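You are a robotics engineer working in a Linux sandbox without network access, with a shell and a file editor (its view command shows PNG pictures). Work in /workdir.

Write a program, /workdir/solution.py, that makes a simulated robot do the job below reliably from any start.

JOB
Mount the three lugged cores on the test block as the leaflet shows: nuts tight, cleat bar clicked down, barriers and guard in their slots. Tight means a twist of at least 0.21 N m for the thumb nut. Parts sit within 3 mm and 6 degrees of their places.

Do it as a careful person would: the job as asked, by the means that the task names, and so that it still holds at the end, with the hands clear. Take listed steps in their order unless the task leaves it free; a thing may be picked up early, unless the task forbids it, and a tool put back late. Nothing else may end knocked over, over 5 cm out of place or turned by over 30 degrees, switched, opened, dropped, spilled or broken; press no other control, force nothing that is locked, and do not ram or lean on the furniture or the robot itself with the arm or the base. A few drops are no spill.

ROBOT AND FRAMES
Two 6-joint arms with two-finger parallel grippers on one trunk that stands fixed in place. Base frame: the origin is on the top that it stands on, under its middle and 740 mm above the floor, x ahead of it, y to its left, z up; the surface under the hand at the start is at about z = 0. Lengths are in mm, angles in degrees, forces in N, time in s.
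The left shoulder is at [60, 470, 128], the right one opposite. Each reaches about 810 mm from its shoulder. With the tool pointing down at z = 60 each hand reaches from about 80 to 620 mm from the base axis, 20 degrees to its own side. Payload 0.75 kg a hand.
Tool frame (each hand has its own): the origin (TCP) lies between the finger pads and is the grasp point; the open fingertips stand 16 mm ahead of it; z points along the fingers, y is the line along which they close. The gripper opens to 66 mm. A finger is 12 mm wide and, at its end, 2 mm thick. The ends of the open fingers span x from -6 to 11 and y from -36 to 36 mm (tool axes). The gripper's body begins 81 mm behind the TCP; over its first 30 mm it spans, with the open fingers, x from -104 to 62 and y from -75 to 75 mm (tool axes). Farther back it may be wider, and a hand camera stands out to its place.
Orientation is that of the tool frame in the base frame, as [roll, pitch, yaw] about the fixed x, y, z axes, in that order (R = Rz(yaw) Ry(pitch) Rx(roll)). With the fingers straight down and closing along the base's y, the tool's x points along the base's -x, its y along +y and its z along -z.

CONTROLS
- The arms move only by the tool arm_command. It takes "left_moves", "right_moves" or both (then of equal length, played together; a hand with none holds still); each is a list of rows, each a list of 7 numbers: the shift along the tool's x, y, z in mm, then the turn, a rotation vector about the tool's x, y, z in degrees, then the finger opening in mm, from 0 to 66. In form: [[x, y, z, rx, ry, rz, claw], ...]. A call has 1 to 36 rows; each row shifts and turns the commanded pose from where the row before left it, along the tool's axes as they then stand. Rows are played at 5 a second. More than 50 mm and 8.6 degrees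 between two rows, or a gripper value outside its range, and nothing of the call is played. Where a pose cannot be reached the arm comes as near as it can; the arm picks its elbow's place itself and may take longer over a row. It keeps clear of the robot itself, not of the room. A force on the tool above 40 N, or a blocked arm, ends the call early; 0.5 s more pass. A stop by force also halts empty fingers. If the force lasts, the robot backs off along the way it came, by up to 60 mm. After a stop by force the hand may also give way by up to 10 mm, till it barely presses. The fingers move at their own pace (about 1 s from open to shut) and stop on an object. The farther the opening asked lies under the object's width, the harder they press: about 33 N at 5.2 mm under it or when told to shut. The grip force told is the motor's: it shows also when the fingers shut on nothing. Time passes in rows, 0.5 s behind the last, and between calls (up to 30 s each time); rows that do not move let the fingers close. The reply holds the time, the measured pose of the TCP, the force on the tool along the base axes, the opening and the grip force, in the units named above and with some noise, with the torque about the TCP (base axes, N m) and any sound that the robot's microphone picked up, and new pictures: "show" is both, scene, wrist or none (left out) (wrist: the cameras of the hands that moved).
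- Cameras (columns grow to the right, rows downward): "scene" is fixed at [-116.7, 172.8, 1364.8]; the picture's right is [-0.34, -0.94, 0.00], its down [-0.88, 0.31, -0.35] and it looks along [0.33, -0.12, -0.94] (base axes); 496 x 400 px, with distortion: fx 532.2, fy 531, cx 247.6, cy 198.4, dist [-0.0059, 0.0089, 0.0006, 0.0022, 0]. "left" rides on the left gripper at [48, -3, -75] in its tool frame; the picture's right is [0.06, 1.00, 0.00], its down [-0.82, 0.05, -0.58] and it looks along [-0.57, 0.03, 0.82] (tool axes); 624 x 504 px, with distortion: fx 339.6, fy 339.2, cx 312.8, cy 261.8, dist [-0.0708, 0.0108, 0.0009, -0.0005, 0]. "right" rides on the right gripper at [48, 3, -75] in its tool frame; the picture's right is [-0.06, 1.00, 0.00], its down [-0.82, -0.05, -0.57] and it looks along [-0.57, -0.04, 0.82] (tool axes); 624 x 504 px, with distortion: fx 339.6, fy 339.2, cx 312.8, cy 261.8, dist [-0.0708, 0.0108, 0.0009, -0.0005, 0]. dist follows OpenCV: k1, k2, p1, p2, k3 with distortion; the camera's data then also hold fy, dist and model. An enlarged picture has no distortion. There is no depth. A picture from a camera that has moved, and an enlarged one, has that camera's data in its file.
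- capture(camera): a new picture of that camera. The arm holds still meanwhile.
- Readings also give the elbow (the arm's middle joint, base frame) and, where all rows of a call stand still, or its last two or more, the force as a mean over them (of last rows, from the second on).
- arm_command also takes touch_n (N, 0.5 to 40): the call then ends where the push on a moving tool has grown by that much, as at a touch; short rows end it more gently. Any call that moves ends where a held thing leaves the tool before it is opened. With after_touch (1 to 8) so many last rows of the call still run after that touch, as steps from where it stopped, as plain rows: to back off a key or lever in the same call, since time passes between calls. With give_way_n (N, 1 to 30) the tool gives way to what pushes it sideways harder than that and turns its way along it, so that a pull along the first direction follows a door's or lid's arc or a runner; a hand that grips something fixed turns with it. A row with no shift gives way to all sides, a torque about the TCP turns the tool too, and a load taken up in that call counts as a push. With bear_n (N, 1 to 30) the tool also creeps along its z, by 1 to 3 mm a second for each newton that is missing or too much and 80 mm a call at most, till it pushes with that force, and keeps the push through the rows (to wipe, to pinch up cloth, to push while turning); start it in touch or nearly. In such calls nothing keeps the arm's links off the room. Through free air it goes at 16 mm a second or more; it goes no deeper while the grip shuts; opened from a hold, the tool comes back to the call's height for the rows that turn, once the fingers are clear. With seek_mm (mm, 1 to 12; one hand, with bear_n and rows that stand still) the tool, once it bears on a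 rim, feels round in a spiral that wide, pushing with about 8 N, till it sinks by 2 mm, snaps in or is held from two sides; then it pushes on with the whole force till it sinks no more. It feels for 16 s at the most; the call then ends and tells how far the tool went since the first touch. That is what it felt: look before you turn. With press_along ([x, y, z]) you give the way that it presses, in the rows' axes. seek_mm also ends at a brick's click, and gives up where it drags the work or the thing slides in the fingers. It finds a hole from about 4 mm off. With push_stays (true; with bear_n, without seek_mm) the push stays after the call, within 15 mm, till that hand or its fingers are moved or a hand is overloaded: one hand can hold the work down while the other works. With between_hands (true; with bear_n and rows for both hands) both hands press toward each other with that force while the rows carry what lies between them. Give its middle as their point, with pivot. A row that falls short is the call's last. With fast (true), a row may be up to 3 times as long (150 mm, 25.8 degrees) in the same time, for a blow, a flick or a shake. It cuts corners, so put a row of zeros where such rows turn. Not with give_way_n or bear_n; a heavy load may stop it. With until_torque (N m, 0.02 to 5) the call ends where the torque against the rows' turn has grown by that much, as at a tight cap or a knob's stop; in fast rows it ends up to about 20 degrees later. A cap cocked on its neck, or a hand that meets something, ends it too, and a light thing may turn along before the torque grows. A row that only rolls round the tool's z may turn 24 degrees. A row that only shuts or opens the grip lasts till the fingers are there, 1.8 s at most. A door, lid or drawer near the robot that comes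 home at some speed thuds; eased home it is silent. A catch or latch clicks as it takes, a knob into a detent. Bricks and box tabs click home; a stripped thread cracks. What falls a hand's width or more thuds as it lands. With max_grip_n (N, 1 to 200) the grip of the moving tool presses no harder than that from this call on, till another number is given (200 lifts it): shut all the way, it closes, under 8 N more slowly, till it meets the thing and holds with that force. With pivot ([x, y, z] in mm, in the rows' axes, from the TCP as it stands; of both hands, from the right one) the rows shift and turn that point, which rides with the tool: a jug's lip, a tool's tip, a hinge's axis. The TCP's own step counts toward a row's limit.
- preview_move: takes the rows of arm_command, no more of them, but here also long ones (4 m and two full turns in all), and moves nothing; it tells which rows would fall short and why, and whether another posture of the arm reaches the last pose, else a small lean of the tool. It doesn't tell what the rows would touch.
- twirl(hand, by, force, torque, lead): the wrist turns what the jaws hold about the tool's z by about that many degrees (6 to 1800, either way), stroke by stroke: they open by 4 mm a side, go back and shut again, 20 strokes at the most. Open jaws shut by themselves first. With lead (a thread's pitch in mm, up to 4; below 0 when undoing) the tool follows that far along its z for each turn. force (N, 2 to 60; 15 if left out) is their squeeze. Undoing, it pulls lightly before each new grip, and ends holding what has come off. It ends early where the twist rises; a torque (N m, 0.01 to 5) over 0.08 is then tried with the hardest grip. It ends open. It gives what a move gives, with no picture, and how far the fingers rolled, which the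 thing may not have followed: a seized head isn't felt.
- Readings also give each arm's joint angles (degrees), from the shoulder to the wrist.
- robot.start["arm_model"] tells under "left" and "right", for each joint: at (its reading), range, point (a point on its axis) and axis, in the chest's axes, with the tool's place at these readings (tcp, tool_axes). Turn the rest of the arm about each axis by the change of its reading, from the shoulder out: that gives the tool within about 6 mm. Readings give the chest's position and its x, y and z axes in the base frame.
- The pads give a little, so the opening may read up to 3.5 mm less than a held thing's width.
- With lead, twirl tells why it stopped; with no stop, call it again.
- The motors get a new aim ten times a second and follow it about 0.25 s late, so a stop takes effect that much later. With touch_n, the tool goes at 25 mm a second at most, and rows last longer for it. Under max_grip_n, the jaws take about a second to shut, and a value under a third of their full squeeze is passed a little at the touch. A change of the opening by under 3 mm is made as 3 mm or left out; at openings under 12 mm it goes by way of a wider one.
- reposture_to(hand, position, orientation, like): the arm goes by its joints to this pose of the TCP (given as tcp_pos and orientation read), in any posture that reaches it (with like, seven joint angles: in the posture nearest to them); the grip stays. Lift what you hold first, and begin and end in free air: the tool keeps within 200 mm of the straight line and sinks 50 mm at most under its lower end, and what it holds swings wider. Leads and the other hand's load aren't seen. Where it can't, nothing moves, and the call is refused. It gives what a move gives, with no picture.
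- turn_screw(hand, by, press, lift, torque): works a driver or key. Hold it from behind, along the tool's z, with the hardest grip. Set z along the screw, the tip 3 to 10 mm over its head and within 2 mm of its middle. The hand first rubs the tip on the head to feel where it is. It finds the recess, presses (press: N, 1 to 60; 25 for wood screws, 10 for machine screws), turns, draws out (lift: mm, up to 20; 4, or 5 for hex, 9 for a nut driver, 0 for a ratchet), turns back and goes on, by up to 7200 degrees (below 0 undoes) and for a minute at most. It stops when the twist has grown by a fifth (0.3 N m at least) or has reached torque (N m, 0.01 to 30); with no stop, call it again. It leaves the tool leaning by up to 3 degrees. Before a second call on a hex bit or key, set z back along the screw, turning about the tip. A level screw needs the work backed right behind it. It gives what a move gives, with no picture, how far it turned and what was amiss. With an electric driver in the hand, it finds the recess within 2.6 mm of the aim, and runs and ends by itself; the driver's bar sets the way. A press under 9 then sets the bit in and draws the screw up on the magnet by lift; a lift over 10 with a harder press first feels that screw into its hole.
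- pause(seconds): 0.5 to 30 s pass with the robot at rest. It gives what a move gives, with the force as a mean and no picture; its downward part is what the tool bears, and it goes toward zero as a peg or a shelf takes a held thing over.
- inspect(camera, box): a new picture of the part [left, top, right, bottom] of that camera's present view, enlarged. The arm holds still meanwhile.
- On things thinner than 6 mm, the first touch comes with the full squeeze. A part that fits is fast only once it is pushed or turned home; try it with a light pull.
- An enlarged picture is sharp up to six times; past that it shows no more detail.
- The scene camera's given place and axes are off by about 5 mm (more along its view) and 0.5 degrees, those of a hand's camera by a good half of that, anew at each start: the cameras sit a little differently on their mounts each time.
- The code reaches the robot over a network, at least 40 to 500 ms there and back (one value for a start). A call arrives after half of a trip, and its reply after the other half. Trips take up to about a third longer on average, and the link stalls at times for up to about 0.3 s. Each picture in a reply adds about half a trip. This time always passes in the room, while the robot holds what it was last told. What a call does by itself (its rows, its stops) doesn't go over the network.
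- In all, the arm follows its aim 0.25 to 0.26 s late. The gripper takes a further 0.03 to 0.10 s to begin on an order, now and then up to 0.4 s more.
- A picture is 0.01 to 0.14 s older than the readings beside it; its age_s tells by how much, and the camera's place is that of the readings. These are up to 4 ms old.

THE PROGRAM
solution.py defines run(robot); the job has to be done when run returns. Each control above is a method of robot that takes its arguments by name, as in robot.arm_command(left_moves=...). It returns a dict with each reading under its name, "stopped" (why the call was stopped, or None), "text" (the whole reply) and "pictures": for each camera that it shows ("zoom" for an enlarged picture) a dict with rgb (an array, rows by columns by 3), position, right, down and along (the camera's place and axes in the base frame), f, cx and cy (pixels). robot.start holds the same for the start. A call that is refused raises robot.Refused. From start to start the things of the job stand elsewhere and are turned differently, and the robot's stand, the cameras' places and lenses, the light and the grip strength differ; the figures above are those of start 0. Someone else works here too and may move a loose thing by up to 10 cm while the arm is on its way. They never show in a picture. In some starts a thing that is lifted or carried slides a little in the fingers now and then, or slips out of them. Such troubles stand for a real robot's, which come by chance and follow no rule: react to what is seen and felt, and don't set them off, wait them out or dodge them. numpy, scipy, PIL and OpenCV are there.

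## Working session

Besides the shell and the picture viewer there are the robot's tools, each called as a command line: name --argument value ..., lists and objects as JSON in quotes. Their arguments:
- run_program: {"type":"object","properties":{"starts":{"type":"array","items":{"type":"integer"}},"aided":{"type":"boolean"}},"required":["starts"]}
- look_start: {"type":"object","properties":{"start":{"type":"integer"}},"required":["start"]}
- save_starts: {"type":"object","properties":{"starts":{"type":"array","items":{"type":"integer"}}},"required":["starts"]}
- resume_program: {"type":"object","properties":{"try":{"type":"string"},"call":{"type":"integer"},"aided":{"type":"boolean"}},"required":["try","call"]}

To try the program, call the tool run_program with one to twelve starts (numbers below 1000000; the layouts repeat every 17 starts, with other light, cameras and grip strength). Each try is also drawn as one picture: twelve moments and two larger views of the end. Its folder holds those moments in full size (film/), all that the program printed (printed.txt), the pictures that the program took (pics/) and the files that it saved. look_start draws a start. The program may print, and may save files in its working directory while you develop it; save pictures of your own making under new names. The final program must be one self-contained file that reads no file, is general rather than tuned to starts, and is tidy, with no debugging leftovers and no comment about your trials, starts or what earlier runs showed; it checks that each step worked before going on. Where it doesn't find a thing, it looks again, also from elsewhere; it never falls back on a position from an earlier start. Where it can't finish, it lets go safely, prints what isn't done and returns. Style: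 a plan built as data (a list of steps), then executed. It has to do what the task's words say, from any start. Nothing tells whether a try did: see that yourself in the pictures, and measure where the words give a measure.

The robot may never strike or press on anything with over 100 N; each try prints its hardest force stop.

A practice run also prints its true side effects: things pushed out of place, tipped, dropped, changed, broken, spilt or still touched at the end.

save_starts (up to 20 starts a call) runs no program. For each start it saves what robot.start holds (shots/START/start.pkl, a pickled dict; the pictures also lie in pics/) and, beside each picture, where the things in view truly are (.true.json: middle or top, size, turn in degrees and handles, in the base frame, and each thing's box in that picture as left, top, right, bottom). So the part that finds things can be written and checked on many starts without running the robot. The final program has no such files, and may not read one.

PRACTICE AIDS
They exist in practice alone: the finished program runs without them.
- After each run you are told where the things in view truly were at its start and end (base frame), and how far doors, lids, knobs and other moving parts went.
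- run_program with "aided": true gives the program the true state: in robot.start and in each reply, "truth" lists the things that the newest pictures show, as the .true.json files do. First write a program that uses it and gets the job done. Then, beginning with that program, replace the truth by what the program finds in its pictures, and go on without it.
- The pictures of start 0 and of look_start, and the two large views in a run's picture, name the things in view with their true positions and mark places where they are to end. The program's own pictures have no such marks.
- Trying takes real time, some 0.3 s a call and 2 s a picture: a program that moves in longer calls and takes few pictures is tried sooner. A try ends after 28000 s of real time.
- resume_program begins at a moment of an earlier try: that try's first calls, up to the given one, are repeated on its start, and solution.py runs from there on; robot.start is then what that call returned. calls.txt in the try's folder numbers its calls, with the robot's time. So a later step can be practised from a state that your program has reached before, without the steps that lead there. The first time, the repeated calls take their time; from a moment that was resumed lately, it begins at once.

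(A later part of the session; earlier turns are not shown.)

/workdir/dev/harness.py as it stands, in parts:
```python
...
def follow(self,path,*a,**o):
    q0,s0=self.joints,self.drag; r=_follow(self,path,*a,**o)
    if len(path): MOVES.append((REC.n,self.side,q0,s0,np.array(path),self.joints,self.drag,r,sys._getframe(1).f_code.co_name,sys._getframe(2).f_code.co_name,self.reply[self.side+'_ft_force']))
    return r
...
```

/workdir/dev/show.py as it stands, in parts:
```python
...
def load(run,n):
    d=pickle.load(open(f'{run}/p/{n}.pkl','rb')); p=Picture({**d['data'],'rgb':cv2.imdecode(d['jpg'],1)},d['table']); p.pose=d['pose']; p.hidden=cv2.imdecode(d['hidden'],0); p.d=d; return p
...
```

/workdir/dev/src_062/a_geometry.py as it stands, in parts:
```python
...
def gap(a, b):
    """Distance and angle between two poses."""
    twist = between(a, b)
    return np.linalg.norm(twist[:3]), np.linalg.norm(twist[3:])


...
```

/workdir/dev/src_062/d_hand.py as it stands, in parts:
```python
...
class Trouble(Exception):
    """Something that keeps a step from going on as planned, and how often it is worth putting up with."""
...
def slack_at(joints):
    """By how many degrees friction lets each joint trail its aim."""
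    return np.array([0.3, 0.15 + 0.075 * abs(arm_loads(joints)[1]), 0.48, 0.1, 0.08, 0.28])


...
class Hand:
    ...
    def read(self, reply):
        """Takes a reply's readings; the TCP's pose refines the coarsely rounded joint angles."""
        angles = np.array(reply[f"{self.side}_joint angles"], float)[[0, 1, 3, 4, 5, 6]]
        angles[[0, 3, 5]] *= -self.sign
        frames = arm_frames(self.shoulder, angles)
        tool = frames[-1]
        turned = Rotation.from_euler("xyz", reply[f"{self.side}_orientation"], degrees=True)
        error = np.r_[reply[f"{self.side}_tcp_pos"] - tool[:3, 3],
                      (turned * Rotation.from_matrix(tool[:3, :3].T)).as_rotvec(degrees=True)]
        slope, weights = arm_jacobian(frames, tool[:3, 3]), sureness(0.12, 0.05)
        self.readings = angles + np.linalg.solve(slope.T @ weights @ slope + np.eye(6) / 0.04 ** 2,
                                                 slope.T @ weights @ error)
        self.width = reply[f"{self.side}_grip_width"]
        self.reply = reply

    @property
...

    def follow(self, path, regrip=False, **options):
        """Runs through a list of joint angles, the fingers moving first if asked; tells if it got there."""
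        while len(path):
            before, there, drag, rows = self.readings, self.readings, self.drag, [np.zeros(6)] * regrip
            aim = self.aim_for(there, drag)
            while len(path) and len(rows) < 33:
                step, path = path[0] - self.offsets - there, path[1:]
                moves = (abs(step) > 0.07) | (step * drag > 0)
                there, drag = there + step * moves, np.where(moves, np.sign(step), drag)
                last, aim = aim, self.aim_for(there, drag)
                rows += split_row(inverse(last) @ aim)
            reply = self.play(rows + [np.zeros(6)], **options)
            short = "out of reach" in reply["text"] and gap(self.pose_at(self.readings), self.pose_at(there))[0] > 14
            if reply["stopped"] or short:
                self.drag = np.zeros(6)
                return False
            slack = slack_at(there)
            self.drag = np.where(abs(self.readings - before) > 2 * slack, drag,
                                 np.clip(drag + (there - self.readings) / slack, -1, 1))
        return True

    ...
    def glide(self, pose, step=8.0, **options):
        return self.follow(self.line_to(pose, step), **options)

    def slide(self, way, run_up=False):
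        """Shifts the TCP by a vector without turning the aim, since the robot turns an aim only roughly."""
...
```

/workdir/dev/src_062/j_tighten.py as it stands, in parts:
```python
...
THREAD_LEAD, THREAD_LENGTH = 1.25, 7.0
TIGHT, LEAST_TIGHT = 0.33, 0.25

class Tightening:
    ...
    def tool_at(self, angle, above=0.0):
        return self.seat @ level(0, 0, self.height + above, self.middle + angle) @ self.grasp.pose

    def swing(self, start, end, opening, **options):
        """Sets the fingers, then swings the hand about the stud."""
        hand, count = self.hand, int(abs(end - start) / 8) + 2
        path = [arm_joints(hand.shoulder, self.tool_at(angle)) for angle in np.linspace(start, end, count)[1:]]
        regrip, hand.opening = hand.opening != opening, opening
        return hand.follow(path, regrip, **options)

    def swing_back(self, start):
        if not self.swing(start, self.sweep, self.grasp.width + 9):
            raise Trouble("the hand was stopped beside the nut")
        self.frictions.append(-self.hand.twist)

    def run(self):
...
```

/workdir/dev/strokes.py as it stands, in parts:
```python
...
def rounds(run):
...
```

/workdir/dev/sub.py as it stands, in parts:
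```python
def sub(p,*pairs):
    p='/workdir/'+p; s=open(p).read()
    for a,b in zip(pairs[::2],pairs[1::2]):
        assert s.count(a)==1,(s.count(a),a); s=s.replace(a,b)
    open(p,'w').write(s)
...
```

```bash
cd /workdir && python3 - <<'E'
import sys; sys.path.insert(0,'dev')
from strokes import *
np.set_printoptions(precision=1,suppress=True)
for run,k in (('065_start2036',1),('065_start2040',1),('065_start2033',2)):
    R=rounds('runs/'+run)[k]; print(run)
    if '2033' in run: R=R[:36]
    for a,b in zip(R[::2],R[1::2]): print(' ',a[0],'fwd',a[3],'w',a[4],'F',a[5],'S' if a[6] else ' ','| back',b[3],'F',b[5],'S' if b[6] else '')
E
```

```text
065_start2036
  337 fwd [370.2   2.5  65.2] w 26.1 F [10.1 18.  -4. ]   | back [374.    1.3  68.8] F [-10.  -16.3  -1.5] 
  339 fwd [372.1   0.4  68.5] w 26.1 F [ 6.6  7.2 -1.5]   | back [369.6   3.5  66.4] F [-3.2 -6.1 -0.1] 
  341 fwd [370.8   1.5  66.3] w 26.1 F [ 5.1  8.6 -4.1]   | back [372.5   2.9  66.8] F [2.8 4.2 2.2] 
  343 fwd [370.5   1.8  66.9] w 26.1 F [11.6 17.1  0.8]   | back [369.8   3.1  65.3] F [6.5 8.7 2.4] 
  345 fwd [369.5   2.5  65.3] w 26.1 F [14.2 22.3 -0.8]   | back [374.5   1.   68.1] F [-2.6 -5.7 -0.2] 
  347 fwd [370.    2.1  67.9] w 26.1 F [-2.5 -6.4 -4.5]   | back [369.9   3.   68. ] F [ -8.6 -13.9  -1.5] 
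  349 fwd [370.1   1.9  67.8] w 26.4 F [ 3.1  6.3 -1.1]   | back [372.8   1.5  66.3] F [-11.1 -17.8  -2.1] 
  351 fwd [371.4   0.9  66. ] w 27.3 F [ 9.1 11.2 -0.1]   | back [371.1   3.1  64.4] F [ -9.  -16.6  -2.2] 
  353 fwd [371.5   1.1  64.3] w 27.9 F [-0.7 -2.  -7.6]   | back [369.6   4.7  66. ] F [-0.9 -3.9  0.2] 
  355 fwd [371.2   1.2  65.6] w 27.9 F [12.2 21.4  0. ]   | back [371.6   3.1  65.7] F [ 0.2 -0.1  0.5] 
  357 fwd [371.6   0.9  65.9] w 27.9 F [10.2 14.5  0.4]   | back [369.8   4.1  63.1] F [-1.2 -2.   0. ] 
  359 fwd [370.5   2.   62.8] w 26.1 F [-2.9 -4.2 -4.8]   | back [371.9   1.8  60.9] F [-0.5 -1.2 -0.4] 
  361 fwd [370.    2.1  61.1] w 26.1 F [ 8.9 12.7 -1.6]   | back [369.8   2.6  63.2] F [-0.4 -0.3  1.5] 
  363 fwd [369.7   2.2  62.8] w 26.7 F [ 0.6  3.4 -2.1]   | back [372.    0.5  60.3] F [ -6.4 -13.2  -1.2] 
  365 fwd [370.8   1.4  59.9] w 27.6 F [ 1.3 -0.4 -5.9]   | back [371.6   2.7  63.1] F [-11.  -16.4  -2.3] 
  367 fwd [372.3   0.3  62.5] w 27.9 F [ 4.9  5.6 -0.2]   | back [368.8   2.8  53.1] F [2.6 4.9 1.1] 
  369 fwd [369.7   2.8  53.1] w 26.1 F [16.9 28.  -4. ]   | back [373.2   0.8  71. ] F [-5.4 -9.1 -0.8] 
  371 fwd [370.5   1.8  70.2] w 26.1 F [4.9 7.5 1.6]   | back [371.3   4.8  61. ] F [6.  8.7 2.9] 
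  373 fwd [371.    1.   60.9] w 26.1 F [ 4.5  7.5 -5.2]   | back [370.1   2.3  66.7] F [ -8.2 -13.5  -0.5] 
  375 fwd [370.4   1.6  66.1] w 26.1 F [11.3 17.5  2.5]   | back [371.8   4.2  62.9] F [ -6.  -10.   -0.9] 
  377 fwd [372.    0.4  62.5] w 26.1 F [-1.5 -4.4 -8.2]   | back [369.5   5.3  63.7] F [-3.3 -6.7  0.3] 
  379 fwd [371.    1.3  63.4] w 26.1 F [ 9.2 15.5 -1.8]   | back [372.1   3.3  63.3] F [-1.1 -2.4  1.4] 
  381 fwd [370.8   1.3  62.7] w 26.1 F [ 2.1 -0.4 -6.6]   | back [370.    1.8  62. ] F [ -9.2 -17.7  -2.1] 
  383 fwd [369.5   2.7  61.5] w 26.4 F [ 9.4 15.  -1. ]   | back [374.7   1.4  60.8] F [ -7.4 -10.3  -0.2] 
  385 fwd [371.8   0.8  60.6] w 27.3 F [12.3 16.3  0.1]   | back [369.1   4.   59.1] F [-2.  -3.7  0.2] 
  387 fwd [370.9   2.   58.9] w 27.9 F [ 6.  11.   3.4] S | back [371.5   3.7  54.9] F [1.8 3.1 1.1] 
065_start2040
  374 fwd [372.8  -1.8  62.6] w 27.8 F [-0.9  1.1  2.1]   | back [371.5   2.2  59. ] F [  6.5 -10.3  -1.9] 
  376 fwd [373.   -2.2  59.2] w 27.8 F [-1.6  4.  -0.7]   | back [373.2   1.3  70.7] F [ 13.6 -21.1   1.1] 
  378 fwd [373.5  -2.2  70.8] w 27.8 F [0.3 1.1 4.6]   | back [371.3   4.7  60. ] F [-1.9  0.9 -4.1] 
  380 fwd [376.9  -5.4  61.8] w 25.9 F [-4.2  8.3  0.2]   | back [362.8  -0.7  58. ] F [  8.5 -15.7  -2.1] 
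  382 fwd [367.    3.1  61.2] w 25.6 F [-9.9 12.9  2.5]   | back [380.2   1.4  65.7] F [ 0.6 -1.1 -3. ] 
  384 fwd [377.1  -5.5  65.3] w 28.2 F [ 12.3 -17.4   6.1]   | back [365.3   0.6  59.6] F [ 11.9 -19.2  -0.3] 
  386 fwd [368.9   2.6  60.9] w 26.2 F [-18.3  27.5   0.4]   | back [373.6  -2.7  62.2] F [ 6.7 -9.7 -1.1] 
  388 fwd [371.2  -0.3  61.9] w 25.9 F [-1.1 -0.7  2.7]   | back [375.    1.   61.6] F [  6.4 -10.2  -1.3] 
  390 fwd [374.   -2.6  61.4] w 26.2 F [ 3.4 -6.3  1.7]   | back [369.8   2.3  62.9] F [ 1.3 -2.3 -2.9] 
  392 fwd [371.6  -0.7  62.9] w 25.9 F [-15.2  24.3   1. ]   | back [371.3  -0.7  60.5] F [ 4.1 -6.3 -2.2] 
  394 fwd [370.9  -0.2  60.4] w 26.2 F [-8.9 13.9  0.4]   | back [371.3  -1.9  64.4] F [ 1.1 -1.7 -2.9] 
  396 fwd [371.2  -0.2  64.3] w 26.2 F [  7.1 -10.6   9.3]   | back [371.6  -2.3  60.5] F [ 11.3 -16.7  -1.6] 
  398 fwd [370.2   0.1  60.1] w 26.2 F [-6.1 10.5 -0.2]   | back [373.8  -1.6  63.7] F [  7.1 -12.3  -1.3] 
  400 fwd [372.6  -1.6  63.4] w 27.2 F [ 6.3 -9.3  6.3]   | back [372.1   0.1  62.2] F [ 0.2 -0.5 -4. ] 
  402 fwd [371.9  -0.9  62.5] w 25.9 F [-6.4 12.2 -0.9]   | back [372.4  -0.9  62.9] F [ 5.9 -9.7 -1.2] 
  404 fwd [371.6  -0.7  62.8] w 25.9 F [-14.1  24.6  -0.1]   | back [371.9   0.1  59.1] F [-2.9  3.9 -4.5] 
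  406 fwd [372.   -1.3  59.3] w 25.9 F [-8.5 14.8  0.3]   | back [372.1  -0.4  62.3] F [ 1.8 -3.6 -3.5] 
  408 fwd [371.9  -0.9  62.8] w 25.9 F [-6.7 12.2  2.7]   | back [372.1  -0.4  58.3] F [ 4.6 -7.2 -1.3] 
  410 fwd [371.7  -0.6  58.6] w 25.9 F [-2.5  5.7  2.7]   | back [373.    0.5  59. ] F [ 3.4 -5.4 -2.5] 
  412 fwd [372.5  -2.   58.9] w 25.9 F [  8.2 -11.3   4.5]   | back [371.3   0.1  54.6] F [  8.2 -14.7  -1.3] 
  414 fwd [371.4  -0.6  54.8] w 26.2 F [ 4.1 -8.1  2. ]   | back [371.9   0.8  57.2] F [ 2.7 -6.  -2.5] 
  416 fwd [373.3  -2.1  58. ] w 25.9 F [ 2.3 -1.   0.6]   | back [369.2  -0.6  57.8] F [ 7.4 -9.7 -2.3] 
  418 fwd [370.    0.4  57.8] w 26.2 F [-10.3  18.7  -0.2]   | back [372.8  -1.9  58.1] F [  7.3 -10.5  -1.7] 
  420 fwd [370.9  -0.2  57.7] w 26.2 F [-11.5  18.8  -0.5]   | back [369.8  -1.2  56.6] F [ 3.2 -5.3 -2.7] 
  422 fwd [370.7  -0.1  56.8] w 26.2 F [0.3 1.6 5. ]   | back [371.4  -3.7  58. ] F [ 11.1 -17.2   0. ] 
  424 fwd [368.9  -2.7  58. ] w 26.2 F [ 10.8 -15.5   5.3] S | back [374.    2.2  56.3] F [ 13.1 -21.7  -0.5] 
065_start2033
  499 fwd [ 272.9 -179.    62.9] w 26.0 F [ 7.7  9.8 -2.5]   | back [ 273.7 -177.1   63.2] F [-4.4 -5.2 -1.5] 
  501 fwd [ 273.7 -180.    62.8] w 26.0 F [4.4 6.8 1. ]   | back [ 273.4 -174.5   64.4] F [-3.2 -5.1  0.5] 
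  503 fwd [ 274.4 -180.8   64. ] w 26.2 F [ 2.3  3.7 -4.1]   | back [ 273.2 -174.6   63.1] F [-1.5 -1.4  0.2] 
  505 fwd [ 274.3 -180.7   63. ] w 26.2 F [ 3.8  6.5 -7.3]   | back [ 272.9 -176.1   63.5] F [-3.9 -6.2 -0.5] 
  507 fwd [ 273.9 -179.8   63.2] w 26.0 F [ 5.3  7.2 -0.8]   | back [ 274.8 -174.7   62.7] F [-2.4 -4.2  0.6] 
  509 fwd [ 274.7 -181.3   62.6] w 26.0 F [ 3.4  1.8 -7.4]   | back [ 274.  -175.9   62.5] F [-2.2 -3.2 -0.4] 
  511 fwd [ 274.3 -180.6   62.4] w 26.2 F [3.7 5.  0.1]   | back [ 273.5 -174.7   62.1] F [-4.3 -6.1 -1.8] 
  513 fwd [ 274.1 -180.7   62.1] w 26.2 F [ 5.6  7.7 -0.6]   | back [ 273.3 -175.3   61.8] F [-1.1 -1.4  1.1] 
  515 fwd [ 274.1 -180.3   61.4] w 26.0 F [ 5.1  6.5 -0.1]   | back [ 273.4 -176.8   61.5] F [-5.7 -7.1 -0.5] 
  517 fwd [ 273.7 -180.1   61.5] w 26.0 F [ 2.3  3.1 -1.2]   | back [ 273.3 -174.9   61.5] F [-3.2 -4.7  1.2] 
  519 fwd [ 274.1 -180.3   61.1] w 26.2 F [ 0.8  2.5 -2. ]   | back [ 274.9 -173.2   61.3] F [-2.7 -3.   0. ] 
  521 fwd [ 276.6 -182.7   61.1] w 26.0 F [ 5.5  5.6 -0.6]   | back [ 270.5 -173.3   60.6] F [-3.8 -7.4 -1.1] 
  523 fwd [ 275.3 -181.4   60.2] w 26.0 F [-1.1 -4.1 -4.7]   | back [ 271.3 -172.8   60.7] F [-5.9 -7.8 -0.4] 
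  525 fwd [ 275.4 -181.5   60.5] w 26.0 F [4.1 3.4 1.9]   | back [ 273.2 -171.3   60.2] F [-1.4 -3.5 -0.4] 
  527 fwd [ 276.6 -182.6   60.1] w 27.8 F [4.9 3.6 0.5]   | back [ 271.9 -172.8   59.6] F [-2.1 -3.8  0.5] 
  529 fwd [ 275.2 -181.4   59.5] w 27.8 F [ 5.2  5.  -2.4]   | back [ 271.5 -172.7   60.8] F [-4.7 -8.9  0.6] 
  531 fwd [ 275.9 -182.2   60.6] w 26.0 F [ 2.3  1.  -0.7]   | back [ 271.5 -172.    60.3] F [-4.1 -6.9  1.1] 
  533 fwd [ 275.7 -181.9   60.4] w 26.0 F [3.1 2.7 1. ]   | back [ 272.3 -171.7   60.2] F [-5.3 -6.7 -1.4] 
```

```bash
cd /workdir && cp -r src dev/src_067 && python3 - <<'E'
exec(open('/workdir/dev/sub.py').read())
sub('src/d_hand.py',
'''        self.width = reply[f"{self.side}_grip_width"]
        self.reply = reply
''','''        self.width = reply[f"{self.side}_grip_width"]
        self.reply, self.aimed = reply, None
''',
'''    def follow(self, path, regrip=False, **options):
        """Runs through a list of joint angles, the fingers moving first if asked; tells if it got there."""
        while len(path):
            before, there, drag, rows = self.readings, self.readings, self.drag, [np.zeros(6)] * regrip
''','''    def follow(self, path, regrip=False, anchored=False, **options):
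        """Runs through a list of joint angles, the fingers moving first if asked; tells if it got there.

        The readings of a hand that is anchored to something fixed say nothing about its aim, so it
        goes on from where it last aimed.
        """
        while len(path):
            before, rows = self.readings, [np.zeros(6)] * regrip
            there, drag = self.aimed if anchored and self.aimed else (self.readings, self.drag)
''',
'''            slack = slack_at(there)
            self.drag = np.where(''','''            slack, self.aimed = slack_at(there), (there, drag)
            self.drag = np.where(''')
sub('src/j_tighten.py',
'TIGHT, LEAST_TIGHT = 0.33, 0.25','TIGHT, LEAST_TIGHT = 0.4, 0.32',
'''        if not self.swing(start, self.sweep, self.grasp.width + 9):
            raise Trouble("the hand was stopped beside the nut")
        self.frictions.append(-self.hand.twist)
''','''        hand, tool = self.hand, self.tool_at(self.sweep)
        free = self.swing(start, self.sweep, self.grasp.width + 9, anchored=True)
        self.frictions.append(-hand.twist)
        if not free or gap(hand.tool, tool)[0] > 3 and not hand.glide(tool):
            raise Trouble("the hand was stopped beside the nut")
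''')
E
grep -n "STATE 4" runs/065_start2040/log.txt runs/065_start2036/log.txt
cat > solution.py <<'E'
exec(open('/workdir/dev/harness.py').read())
PLAN=PLAN[:5]
_r=run
def run(robot): _r(robot,'065_start2040/state_4.pkl')
E
python3 -c "exec(open('/workdir/solution.py').read())" && echo fine; rm -f log.txt; rmdir p 2>/dev/null
```

```text
runs/065_start2040/log.txt:132:[297 769] STATE 4
runs/065_start2036/log.txt:123:[292 735] STATE 4
fine
```

resume_program --try "065_start2040" --call 297

```text
start 2040: the program ran to its end; ended at 1185 s after 142 calls; force stops 0; side effects: none; picture: runs/073_start2040/film.png
truly, at the start (base frame, mm): lugged core middle [351.0, 230.0, 9.0], turned -73.0 degrees; lugged core middle [132.0, 240.0, 9.0], turned -168.0 degrees; lugged core middle [364.0, 359.0, 9.0], turned -110.0 degrees; phase barrier middle [362.0, -231.0, 42.0], turned -66.0 degrees; phase barrier middle [387.0, -285.0, 42.0], turned -66.0 degrees; terminal guard middle [326.0, 19.0, 47.0], turned -170.0 degrees; thumb nut middle [470.0, -98.0, 9.0], turned -129.0 degrees; thumb nut middle [316.0, -426.0, 9.0], turned -156.0 degrees; thumb nut middle [130.0, -335.0, 9.0], turned -39.0 degrees; cleat bar middle [480.0, -241.0, 12.0], turned 83.0 degrees; slotted plywood holder middle [374.0, -258.0, 13.0], turned -66.0 degrees; leaflet middle [674.0, 36.0, 133.0], turned -90.0 degrees
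truly, at the end (base frame, mm): lugged core middle [308.0, 0.0, 41.0], turned -90.0 degrees; lugged core middle [308.0, -75.0, 41.0], turned -90.0 degrees; lugged core middle [308.0, 75.0, 41.0], turned -90.0 degrees; phase barrier middle [362.0, -231.0, 42.0], turned -66.0 degrees; phase barrier middle [387.0, -285.0, 42.0], turned -66.0 degrees; terminal guard middle [324.0, -521.0, 47.0], turned 0.0 degrees; thumb nut middle [370.0, 75.0, 45.0], turned 140.0 degrees; thumb nut middle [316.0, -426.0, 9.0], turned -156.0 degrees; thumb nut middle [370.0, 0.0, 45.0], turned 62.0 degrees; cleat bar middle [480.0, -241.0, 12.0], turned 83.0 degrees; slotted plywood holder middle [374.0, -258.0, 13.0], turned -66.0 degrees; leaflet middle [674.0, 36.0, 133.0], turned -90.0 degrees
```

```bash
cd /workdir && cat > dev/st1.py <<'E'
import sys; sys.path.insert(0,'dev')
from strokes import *
np.set_printoptions(precision=1,suppress=True)
R=rounds('runs/'+sys.argv[1])[int(sys.argv[2])]
for a,b in zip(R[::2],R[1::2]): print(' ',a[0],'fwd',a[3],'w',a[4],'F',a[5],'S' if a[6] else ' ','| back',b[0],b[3],'F',b[5],'S' if b[6] else '')
E
python3 dev/st1.py 073_start2040 0; grep -E "tight |TIGHTEN|CHECK|TROUBLE" runs/073_start2040/log.txt | cut -c1-420
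```

```text
  373 fwd [372.4  -1.4  63.9] w 28.2 F [ 2.3 -1.3  5.9]   | back 374 [371.8   2.5  60.3] F [ 0.6 -0.4 -2.9] 
  376 fwd [372.7  -1.7  66.6] w 28.2 F [-8.3 15.4  1.3]   | back 377 [373.1   0.3  64.6] F [ 11.9 -18.7   1. ] 
  378 fwd [373.1  -1.9  64.5] w 27.5 F [-4.8 10.8 -0.1]   | back 379 [372.5   1.2  65.4] F [ 5.1 -8.3 -2.2] 
  380 fwd [373.   -2.1  64.9] w 25.9 F [  8.  -12.1   6.9]   | back 381 [373.8   1.   65.4] F [ 10.1 -15.4  -1.5] 
  382 fwd [373.9  -2.6  65.6] w 26.2 F [ 6.5 -9.7  5.2]   | back 383 [371.8   2.6  64.7] F [-2.9  2.7 -3.6] 
  384 fwd [373.5  -2.3  64.4] w 25.9 F [-5.8  9.3  0.3]   | back 385 [373.6  -1.1  66.9] F [  6.9 -11.   -1.2] 
  387 fwd [372.7  -1.7  66. ] w 25.9 F [-7.8 13.6 -0.5]   | back 388 [372.9   0.5  63.2] F [ 6.3 -9.5 -1.9] 
  389 fwd [373.1  -1.9  63.6] w 25.9 F [-4.2  7.3  0.9]   | back 390 [371.6   1.8  64. ] F [-1.9  3.  -4.1] 
  391 fwd [373.1  -2.   63.9] w 25.9 F [-5.6  9.6  2.3]   | back 392 [374.2   0.4  64.3] F [ 1.9 -4.6 -2.4] 
  393 fwd [373.7  -2.8  64.4] w 26.2 F [-1.4  0.1  2.3]   | back 394 [375.1   0.2  63.7] F [ 10.6 -17.4  -0.7] 
  396 fwd [371.4  -0.3  61.9] w 25.9 F [ 1.2 -1.1  3.4]   | back 397 [372.7   0.3  64.7] F [  7.7 -13.6  -2.4] 
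  398 fwd [373.5  -2.3  64.8] w 25.9 F [ 1.9 -2.7  4. ]   | back 399 [374.7   0.9  63.7] F [ 10.7 -16.2  -0.3] 
  401 fwd [372.3  -1.3  59.2] w 25.9 F [-8.9 15.  -3.5]   | back 402 [373.6   2.1  63.9] F [  9.1 -13.8  -1.8] 
  404 fwd [372.2  -1.1  65.5] w 25.9 F [-11.2  20.8   1.8]   | back 405 [373.    1.1  60.6] F [  8.2 -13.5  -1.8] 
  406 fwd [373.2  -2.2  60.5] w 25.9 F [-6.9 14.3  0.1]   | back 407 [373.1   2.5  62. ] F [ 5.1 -6.1 -2.2] 
  408 fwd [374.3  -3.   62.5] w 26.2 F [ 2.8 -3.1  2.1]   | back 409 [374.   -0.6  65.5] F [ 12.  -18.1   0. ] 
  411 fwd [371.4  -0.7  60.2] w 25.9 F [-10.9  20.   -2.3]   | back 412 [372.5   1.9  59.8] F [ 12.3 -21.    0.7] 
  413 fwd [373.   -2.2  59.9] w 25.9 F [ 5.6 -9.6  4.1]   | back 414 [372.8   1.5  62. ] F [ 2.6 -4.9 -2.8] 
  415 fwd [373.8  -2.6  61.6] w 26.2 F [-1.2  1.9  2.8]   | back 416 [374.4   1.3  60.3] F [ 1.8 -3.7 -2.5] 
  417 fwd [373.9  -2.6  60.1] w 26.2 F [-6.2 10.5 -0.5]   | back 418 [373.6   0.6  59.3] F [  7.2 -13.4  -1.3] 
  419 fwd [373.2  -2.   59. ] w 25.9 F [-6.2 10.4 -0.7]   | back 420 [373.4   2.6  60.2] F [ 3.5 -4.9 -2.9] 
  421 fwd [374.4  -3.1  61.2] w 26.2 F [  7.6 -12.5   6. ]   | back 422 [375.2   0.1  61.6] F [ 11.3 -17.5   0.3] 
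  424 fwd [372.2  -1.3  57.2] w 25.9 F [  9.4 -15.7   7.3]   | back 425 [372.9   1.5  59.1] F [ 13.2 -20.6   1. ] 
  426 fwd [373.6  -2.3  59.1] w 25.9 F [-4.4  7.5  0.9]   | back 427 [374.3   0.8  62.6] F [ 13.8 -21.4   0.7] 
  429 fwd [371.   -0.6  57.8] w 26.2 F [-0.7  0.4  1.9] S | back 430 [371.7   2.5  56.5] F [-4.1  6.9 -4.3] 
[297 0] STEP thumb nut tight on the yellow core
[330 841]  CHECK yellow core (0.4 1.0 0.0 0.2 -1.3 0.4) 92 99
[360 905]  CHECK thumb nut (0.0 -0.2 0.0 -0.2 0.0 -0.0) 66 66
[360 905] TIGHTEN left (1.0 0.0 23.0 0.0 180.0 0.0) 90 42 h 7.0
[435 1178]  tight True h 0.0 fr 0.10 0.15 0.15 0.17 0.15 0.16 0.13 0.16 0.14 0.11 0.15 0.16 0.16 0.12 0.14 0.14 0.13 0.15 0.18 0.14 0.15 0.15 0.15 0.16 0.14 -0.30 | 0.02/14 0.32/28 0.51/20 0.60/24
[439 1184]  CHECK thumb nut (-0.2 0.2 0.0 0.3 0.8 -0.0) 64 66
```

```bash
cd /workdir && python3 - <<'E'
exec(open('/workdir/dev/sub.py').read())
sub('src/j_tighten.py',
'return hand.follow(path, regrip, **options)','return hand.follow(path, regrip, anchored=True, **options)',
'self.grasp.width + 9, anchored=True)','self.grasp.width + 9)')
E
grep -n "anchored" src/*.py
```

```text
src/d_hand.py:126:    def follow(self, path, regrip=False, anchored=False, **options):
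src/d_hand.py:129:        The readings of a hand that is anchored to something fixed say nothing about its aim, so it
src/d_hand.py:134:            there, drag = self.aimed if anchored and self.aimed else (self.readings, self.drag)
src/j_tighten.py:39:        return hand.follow(path, regrip, anchored=True, **options)
```

resume_program --try "065_start2040" --call 297

```text
start 2040: the program ran to its end; ended at 1310 s after 190 calls; force stops 0; side effects: none; picture: runs/074_start2040/film.png
truly, at the start (base frame, mm): lugged core middle [351.0, 230.0, 9.0], turned -73.0 degrees; lugged core middle [132.0, 240.0, 9.0], turned -168.0 degrees; lugged core middle [364.0, 359.0, 9.0], turned -110.0 degrees; phase barrier middle [362.0, -231.0, 42.0], turned -66.0 degrees; phase barrier middle [387.0, -285.0, 42.0], turned -66.0 degrees; terminal guard middle [326.0, 19.0, 47.0], turned -170.0 degrees; thumb nut middle [470.0, -98.0, 9.0], turned -129.0 degrees; thumb nut middle [316.0, -426.0, 9.0], turned -156.0 degrees; thumb nut middle [130.0, -335.0, 9.0], turned -39.0 degrees; cleat bar middle [480.0, -241.0, 12.0], turned 83.0 degrees; slotted plywood holder middle [374.0, -258.0, 13.0], turned -66.0 degrees; leaflet middle [674.0, 36.0, 133.0], turned -90.0 degrees
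truly, at the end (base frame, mm): lugged core middle [308.0, 0.0, 41.0], turned -90.0 degrees; lugged core middle [308.0, -75.0, 41.0], turned -90.0 degrees; lugged core middle [308.0, 75.0, 41.0], turned -90.0 degrees; phase barrier middle [362.0, -231.0, 42.0], turned -66.0 degrees; phase barrier middle [387.0, -285.0, 42.0], turned -66.0 degrees; terminal guard middle [325.0, -521.0, 47.0], turned 180.0 degrees; thumb nut middle [370.0, 75.0, 45.0], turned 140.0 degrees; thumb nut middle [316.0, -426.0, 9.0], turned -156.0 degrees; thumb nut middle [370.0, 0.0, 45.0], turned 63.0 degrees; cleat bar middle [480.0, -241.0, 12.0], turned 83.0 degrees; slotted plywood holder middle [374.0, -258.0, 13.0], turned -66.0 degrees; leaflet middle [674.0, 36.0, 133.0], turned -90.0 degrees
```

```bash
cd /workdir && python3 - <<'E'
import pickle,glob,numpy as np
run=sorted(glob.glob('runs/074*'))[0]
st,C=pickle.load(open(run+'/calls.pkl','rb'))
n0=[int(l[1:].split()[0]) for l in open(run+'/log.txt') if 'TIGHTEN' in l][0]
for n,k,kw,r in C:
    if n>n0+8:
        side='left' if 'left_moves' in kw else 'right'; rows=kw[side+'_moves']
        print(n,len(rows),'%2.0f'%rows[-1][6],r[side+'_tcp_pos'],'w',r[side+'_grip_width'],'F%.0f'%np.linalg.norm(r[side+'_ft_force']),'S' if r['stopped'] else '',end=' | ' if rows[-1][6]==0 or len(rows)<6 else '\n')
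E
grep -E "tight |TIGHTEN|CHECK|TROUBLE" runs/074_start2040/log.txt | cut -c1-420
```

```text
409 5 41 [372.4, -0.2, 81.6] w 41.0 F10  | 410 6 41 [372.0, 0.4, 65.8] w 41.0 F10 
411 13  0 [372.8, -1.4, 65.2] w 28.2 F14  | 412 14 38 [371.1, 1.0, 61.9] w 38.1 F17 
413 2 38 [372.0, -0.3, 64.9] w 38.1 F6  | 414 13  0 [372.2, -1.2, 66.1] w 28.2 F8  | 415 14 38 [372.5, -0.1, 65.9] w 38.1 F24 
416 13  0 [372.8, -1.7, 65.9] w 27.5 F6  | 417 14 38 [373.2, 0.1, 65.0] w 37.4 F19 
418 13  0 [372.7, -1.6, 64.8] w 25.9 F5  | 419 13 38 [373.0, 0.4, 65.2] w 38.1 F19 
420 13  0 [372.8, -1.9, 65.0] w 25.9 F4  | 421 13 38 [372.1, 0.7, 65.0] w 38.1 F23 
422 13  0 [372.3, -1.4, 64.4] w 25.9 F23  | 423 13 38 [373.1, 0.9, 63.2] w 38.1 F11 
424 13  0 [373.3, -2.3, 63.2] w 25.9 F3  | 425 14 38 [373.1, 0.5, 64.0] w 38.1 F10 
426 13  0 [373.4, -2.4, 63.9] w 25.9 F4  | 427 14 38 [373.3, -0.5, 63.7] w 38.1 F25 
428 13  0 [372.4, -1.7, 63.2] w 25.9 F7  | 429 14 38 [373.2, 0.1, 62.8] w 38.1 F8 
430 13  0 [372.9, -1.8, 62.9] w 25.9 F24  | 431 14 38 [372.5, -0.6, 62.5] w 38.1 F24 
432 13  0 [371.9, -0.9, 62.4] w 25.9 F22  | 433 14 38 [372.1, -0.6, 62.5] w 38.1 F23 
434 13  0 [371.4, -0.6, 62.5] w 26.2 F26  | 435 14 38 [373.1, -0.9, 62.4] w 38.1 F21 
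436 13  0 [371.6, -0.5, 61.7] w 25.9 F16  | 437 13 38 [372.2, -0.3, 61.4] w 38.1 F14 
438 13  0 [371.7, -0.8, 61.2] w 25.9 F26  | 439 14 38 [372.8, -1.0, 61.1] w 38.1 F18 
440 13  0 [371.7, -0.7, 60.4] w 25.9 F26  | 441 14 38 [372.8, 0.3, 60.8] w 38.1 F6 
442 13  0 [373.4, -2.2, 61.0] w 25.9 F5  | 443 14 38 [373.2, -0.6, 60.6] w 38.1 F15 
444 13  0 [372.3, -1.3, 60.1] w 25.9 F13  | 445 14 38 [373.2, -0.3, 59.3] w 38.1 F11 
446 13  0 [372.6, -1.4, 59.0] w 25.9 F7  | 447 14 38 [373.0, 0.2, 59.9] w 38.1 F7 
448 13  0 [372.5, -1.6, 59.6] w 25.9 F15  | 449 14 38 [373.6, -0.7, 59.3] w 38.1 F17 
450 13  0 [373.2, -2.2, 59.1] w 25.9 F11  | 451 14 38 [374.2, -0.5, 58.7] w 38.1 F24 
452 13  0 [373.7, -2.5, 58.2] w 25.9 F18  | 453 14 38 [373.4, -1.1, 58.2] w 38.1 F17 
454 13  0 [372.4, -1.4, 57.9] w 25.9 F24  | 455 14 38 [373.0, -0.5, 58.1] w 38.1 F6 
456 13  0 [372.4, -1.7, 57.8] w 25.9 F22  | 457 13 38 [374.0, -1.0, 57.8] w 38.1 F19 
458 13  0 [373.0, -1.8, 57.4] w 25.9 F5  | 459 14 38 [373.3, -0.9, 56.8] w 38.1 F6 
460 13  0 [372.7, -0.6, 56.8] w 25.9 F10 S | 461 7 38 [370.7, 1.9, 55.8] w 38.1 F4 
462 2 38 [374.6, -1.7, 61.5] w 38.1 F13  | 463 3  0 [372.7, 0.3, 61.3] w 27.5 F4  | 464 2  0 [372.8, 0.2, 61.3] w 27.5 F5  | 465 2  0 [372.8, 0.2, 61.3] w 27.5 F5  | 466 2  0 [372.8, 0.1, 61.3] w 27.5 F2  | 467 2  0 [372.9, 0.0, 61.4] w 27.5 F13  | 468 2  0 [372.8, 0.0, 61.4] w 27.5 F1  | 469 2  0 [372.8, -0.1, 61.4] w 27.8 F15  | 470 2  0 [372.8, -0.1, 61.5] w 27.8 F11  | 471 2  0 [372.8, -0.2, 61.6] w 28.2 F12  | 472 2  0 [373.0, -0.1, 61.7] w 28.2 F12  | 473 2  0 [373.1, -0.2, 61.8] w 28.2 F1  | 474 2  0 [373.3, -0.3, 61.9] w 27.8 F1  | 475 2  0 [373.3, -0.4, 62.0] w 27.8 F1  | 476 2  0 [373.4, -0.4, 62.1] w 27.5 F3  | 477 2  0 [373.5, -0.5, 62.2] w 27.2 F18  | 478 2  0 [373.5, -0.6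, 62.4] w 26.9 F6  | 479 2  0 [373.3, -0.7, 62.3] w 26.2 F4  | 480 2  0 [373.3, -0.7, 62.4] w 26.2 F1  | 481 2  0 [373.6, -0.9, 62.5] w 25.9 F1  | 482 2  0 [373.8, -0.9, 62.4] w 26.2 F21  | 483 2  0 [373.7, -1.0, 62.5] w 26.2 F5  | 484 3 41 [374.6, -2.8, 63.0] w 41.0 F13  | 485 11 41 [373.1, -1.8, 113.5] w 41.0 F25 
486 3 66 [373.4, -3.2, 113.4] w 65.9 F4  | [297 0] STEP thumb nut tight on the yellow core
[313 806] TROUBLE in play : the guard slipped out of the fingers
[315 811] STEP thumb nut tight on the yellow core
[370 960]  CHECK yellow core (0.4 1.0 0.0 0.2 -1.1 0.4) 91 98
[400 1022]  CHECK thumb nut (0.0 -0.4 0.0 -0.5 0.1 0.0) 64 66
[400 1022] TIGHTEN left (1.0 0.0 23.0 0.0 180.0 0.0) 90 42 h 7.0
[483 1304]  tight True h 0.0 fr 0.10 0.14 0.09 0.14 0.13 0.13 0.13 0.15 0.10 0.13 0.10 0.13 0.14 0.17 0.13 0.13 0.14 0.18 0.13 0.10 0.12 0.15 0.12 0.14 0.15 -0.31 | 0.06/4 0.30/5 0.43/5 0.45/2 0.46/13 0.43/1 0.50/15 0.47/11 0.35/12 0.40/12 0.32/1 0.23/1 0.21/1 0.17/3 0.11/18 0.06/6 -0.08/4 0.13/1 0.31/1 0.62/21 0.62/5
[487 1310]  CHECK thumb nut (0.0 0.3 0.2 1.2 -0.1 -0.0) 59 66
```

```bash
cd /workdir && python3 - <<'E'
exec(open('/workdir/dev/sub.py').read())
sub('src/j_tighten.py',
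'''        hand, tool = self.hand, self.tool_at(self.sweep)
        free = self.swing(start, self.sweep, self.grasp.width + 9)
        self.frictions.append(-hand.twist)
        if not free or gap(hand.tool, tool)[0] > 3 and not hand.glide(tool):
            raise Trouble("the hand was stopped beside the nut")
''','''        """Takes the open fingers back round the nut, and lines them up again if they have drifted."""
        free = self.swing(start, self.sweep, self.grasp.width + 9)
        self.frictions.append(-self.hand.twist)
        drift = (self.hand.tool - self.tool_at(self.sweep))[:3, 3]
        if free and np.linalg.norm(drift) > 3:
            free = self.hand.slide(-0.7 * drift)
        if not free:
            raise Trouble("the hand was stopped beside the nut")
''')
sub('src/d_hand.py',
'''        The readings of a hand that is anchored to something fixed say nothing about its aim, so it
        goes on from where it last aimed.
''','''        A hand that is anchored by what it grips can't be corrected, so it goes on from its last aim.
''')
E
python3 dev/build.py && awk 'length>120' solution.py; python3 dev/build.py dev; cat solution.py
```

```text
2445 lines
exec(open('/workdir/dev/harness.py').read())
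```

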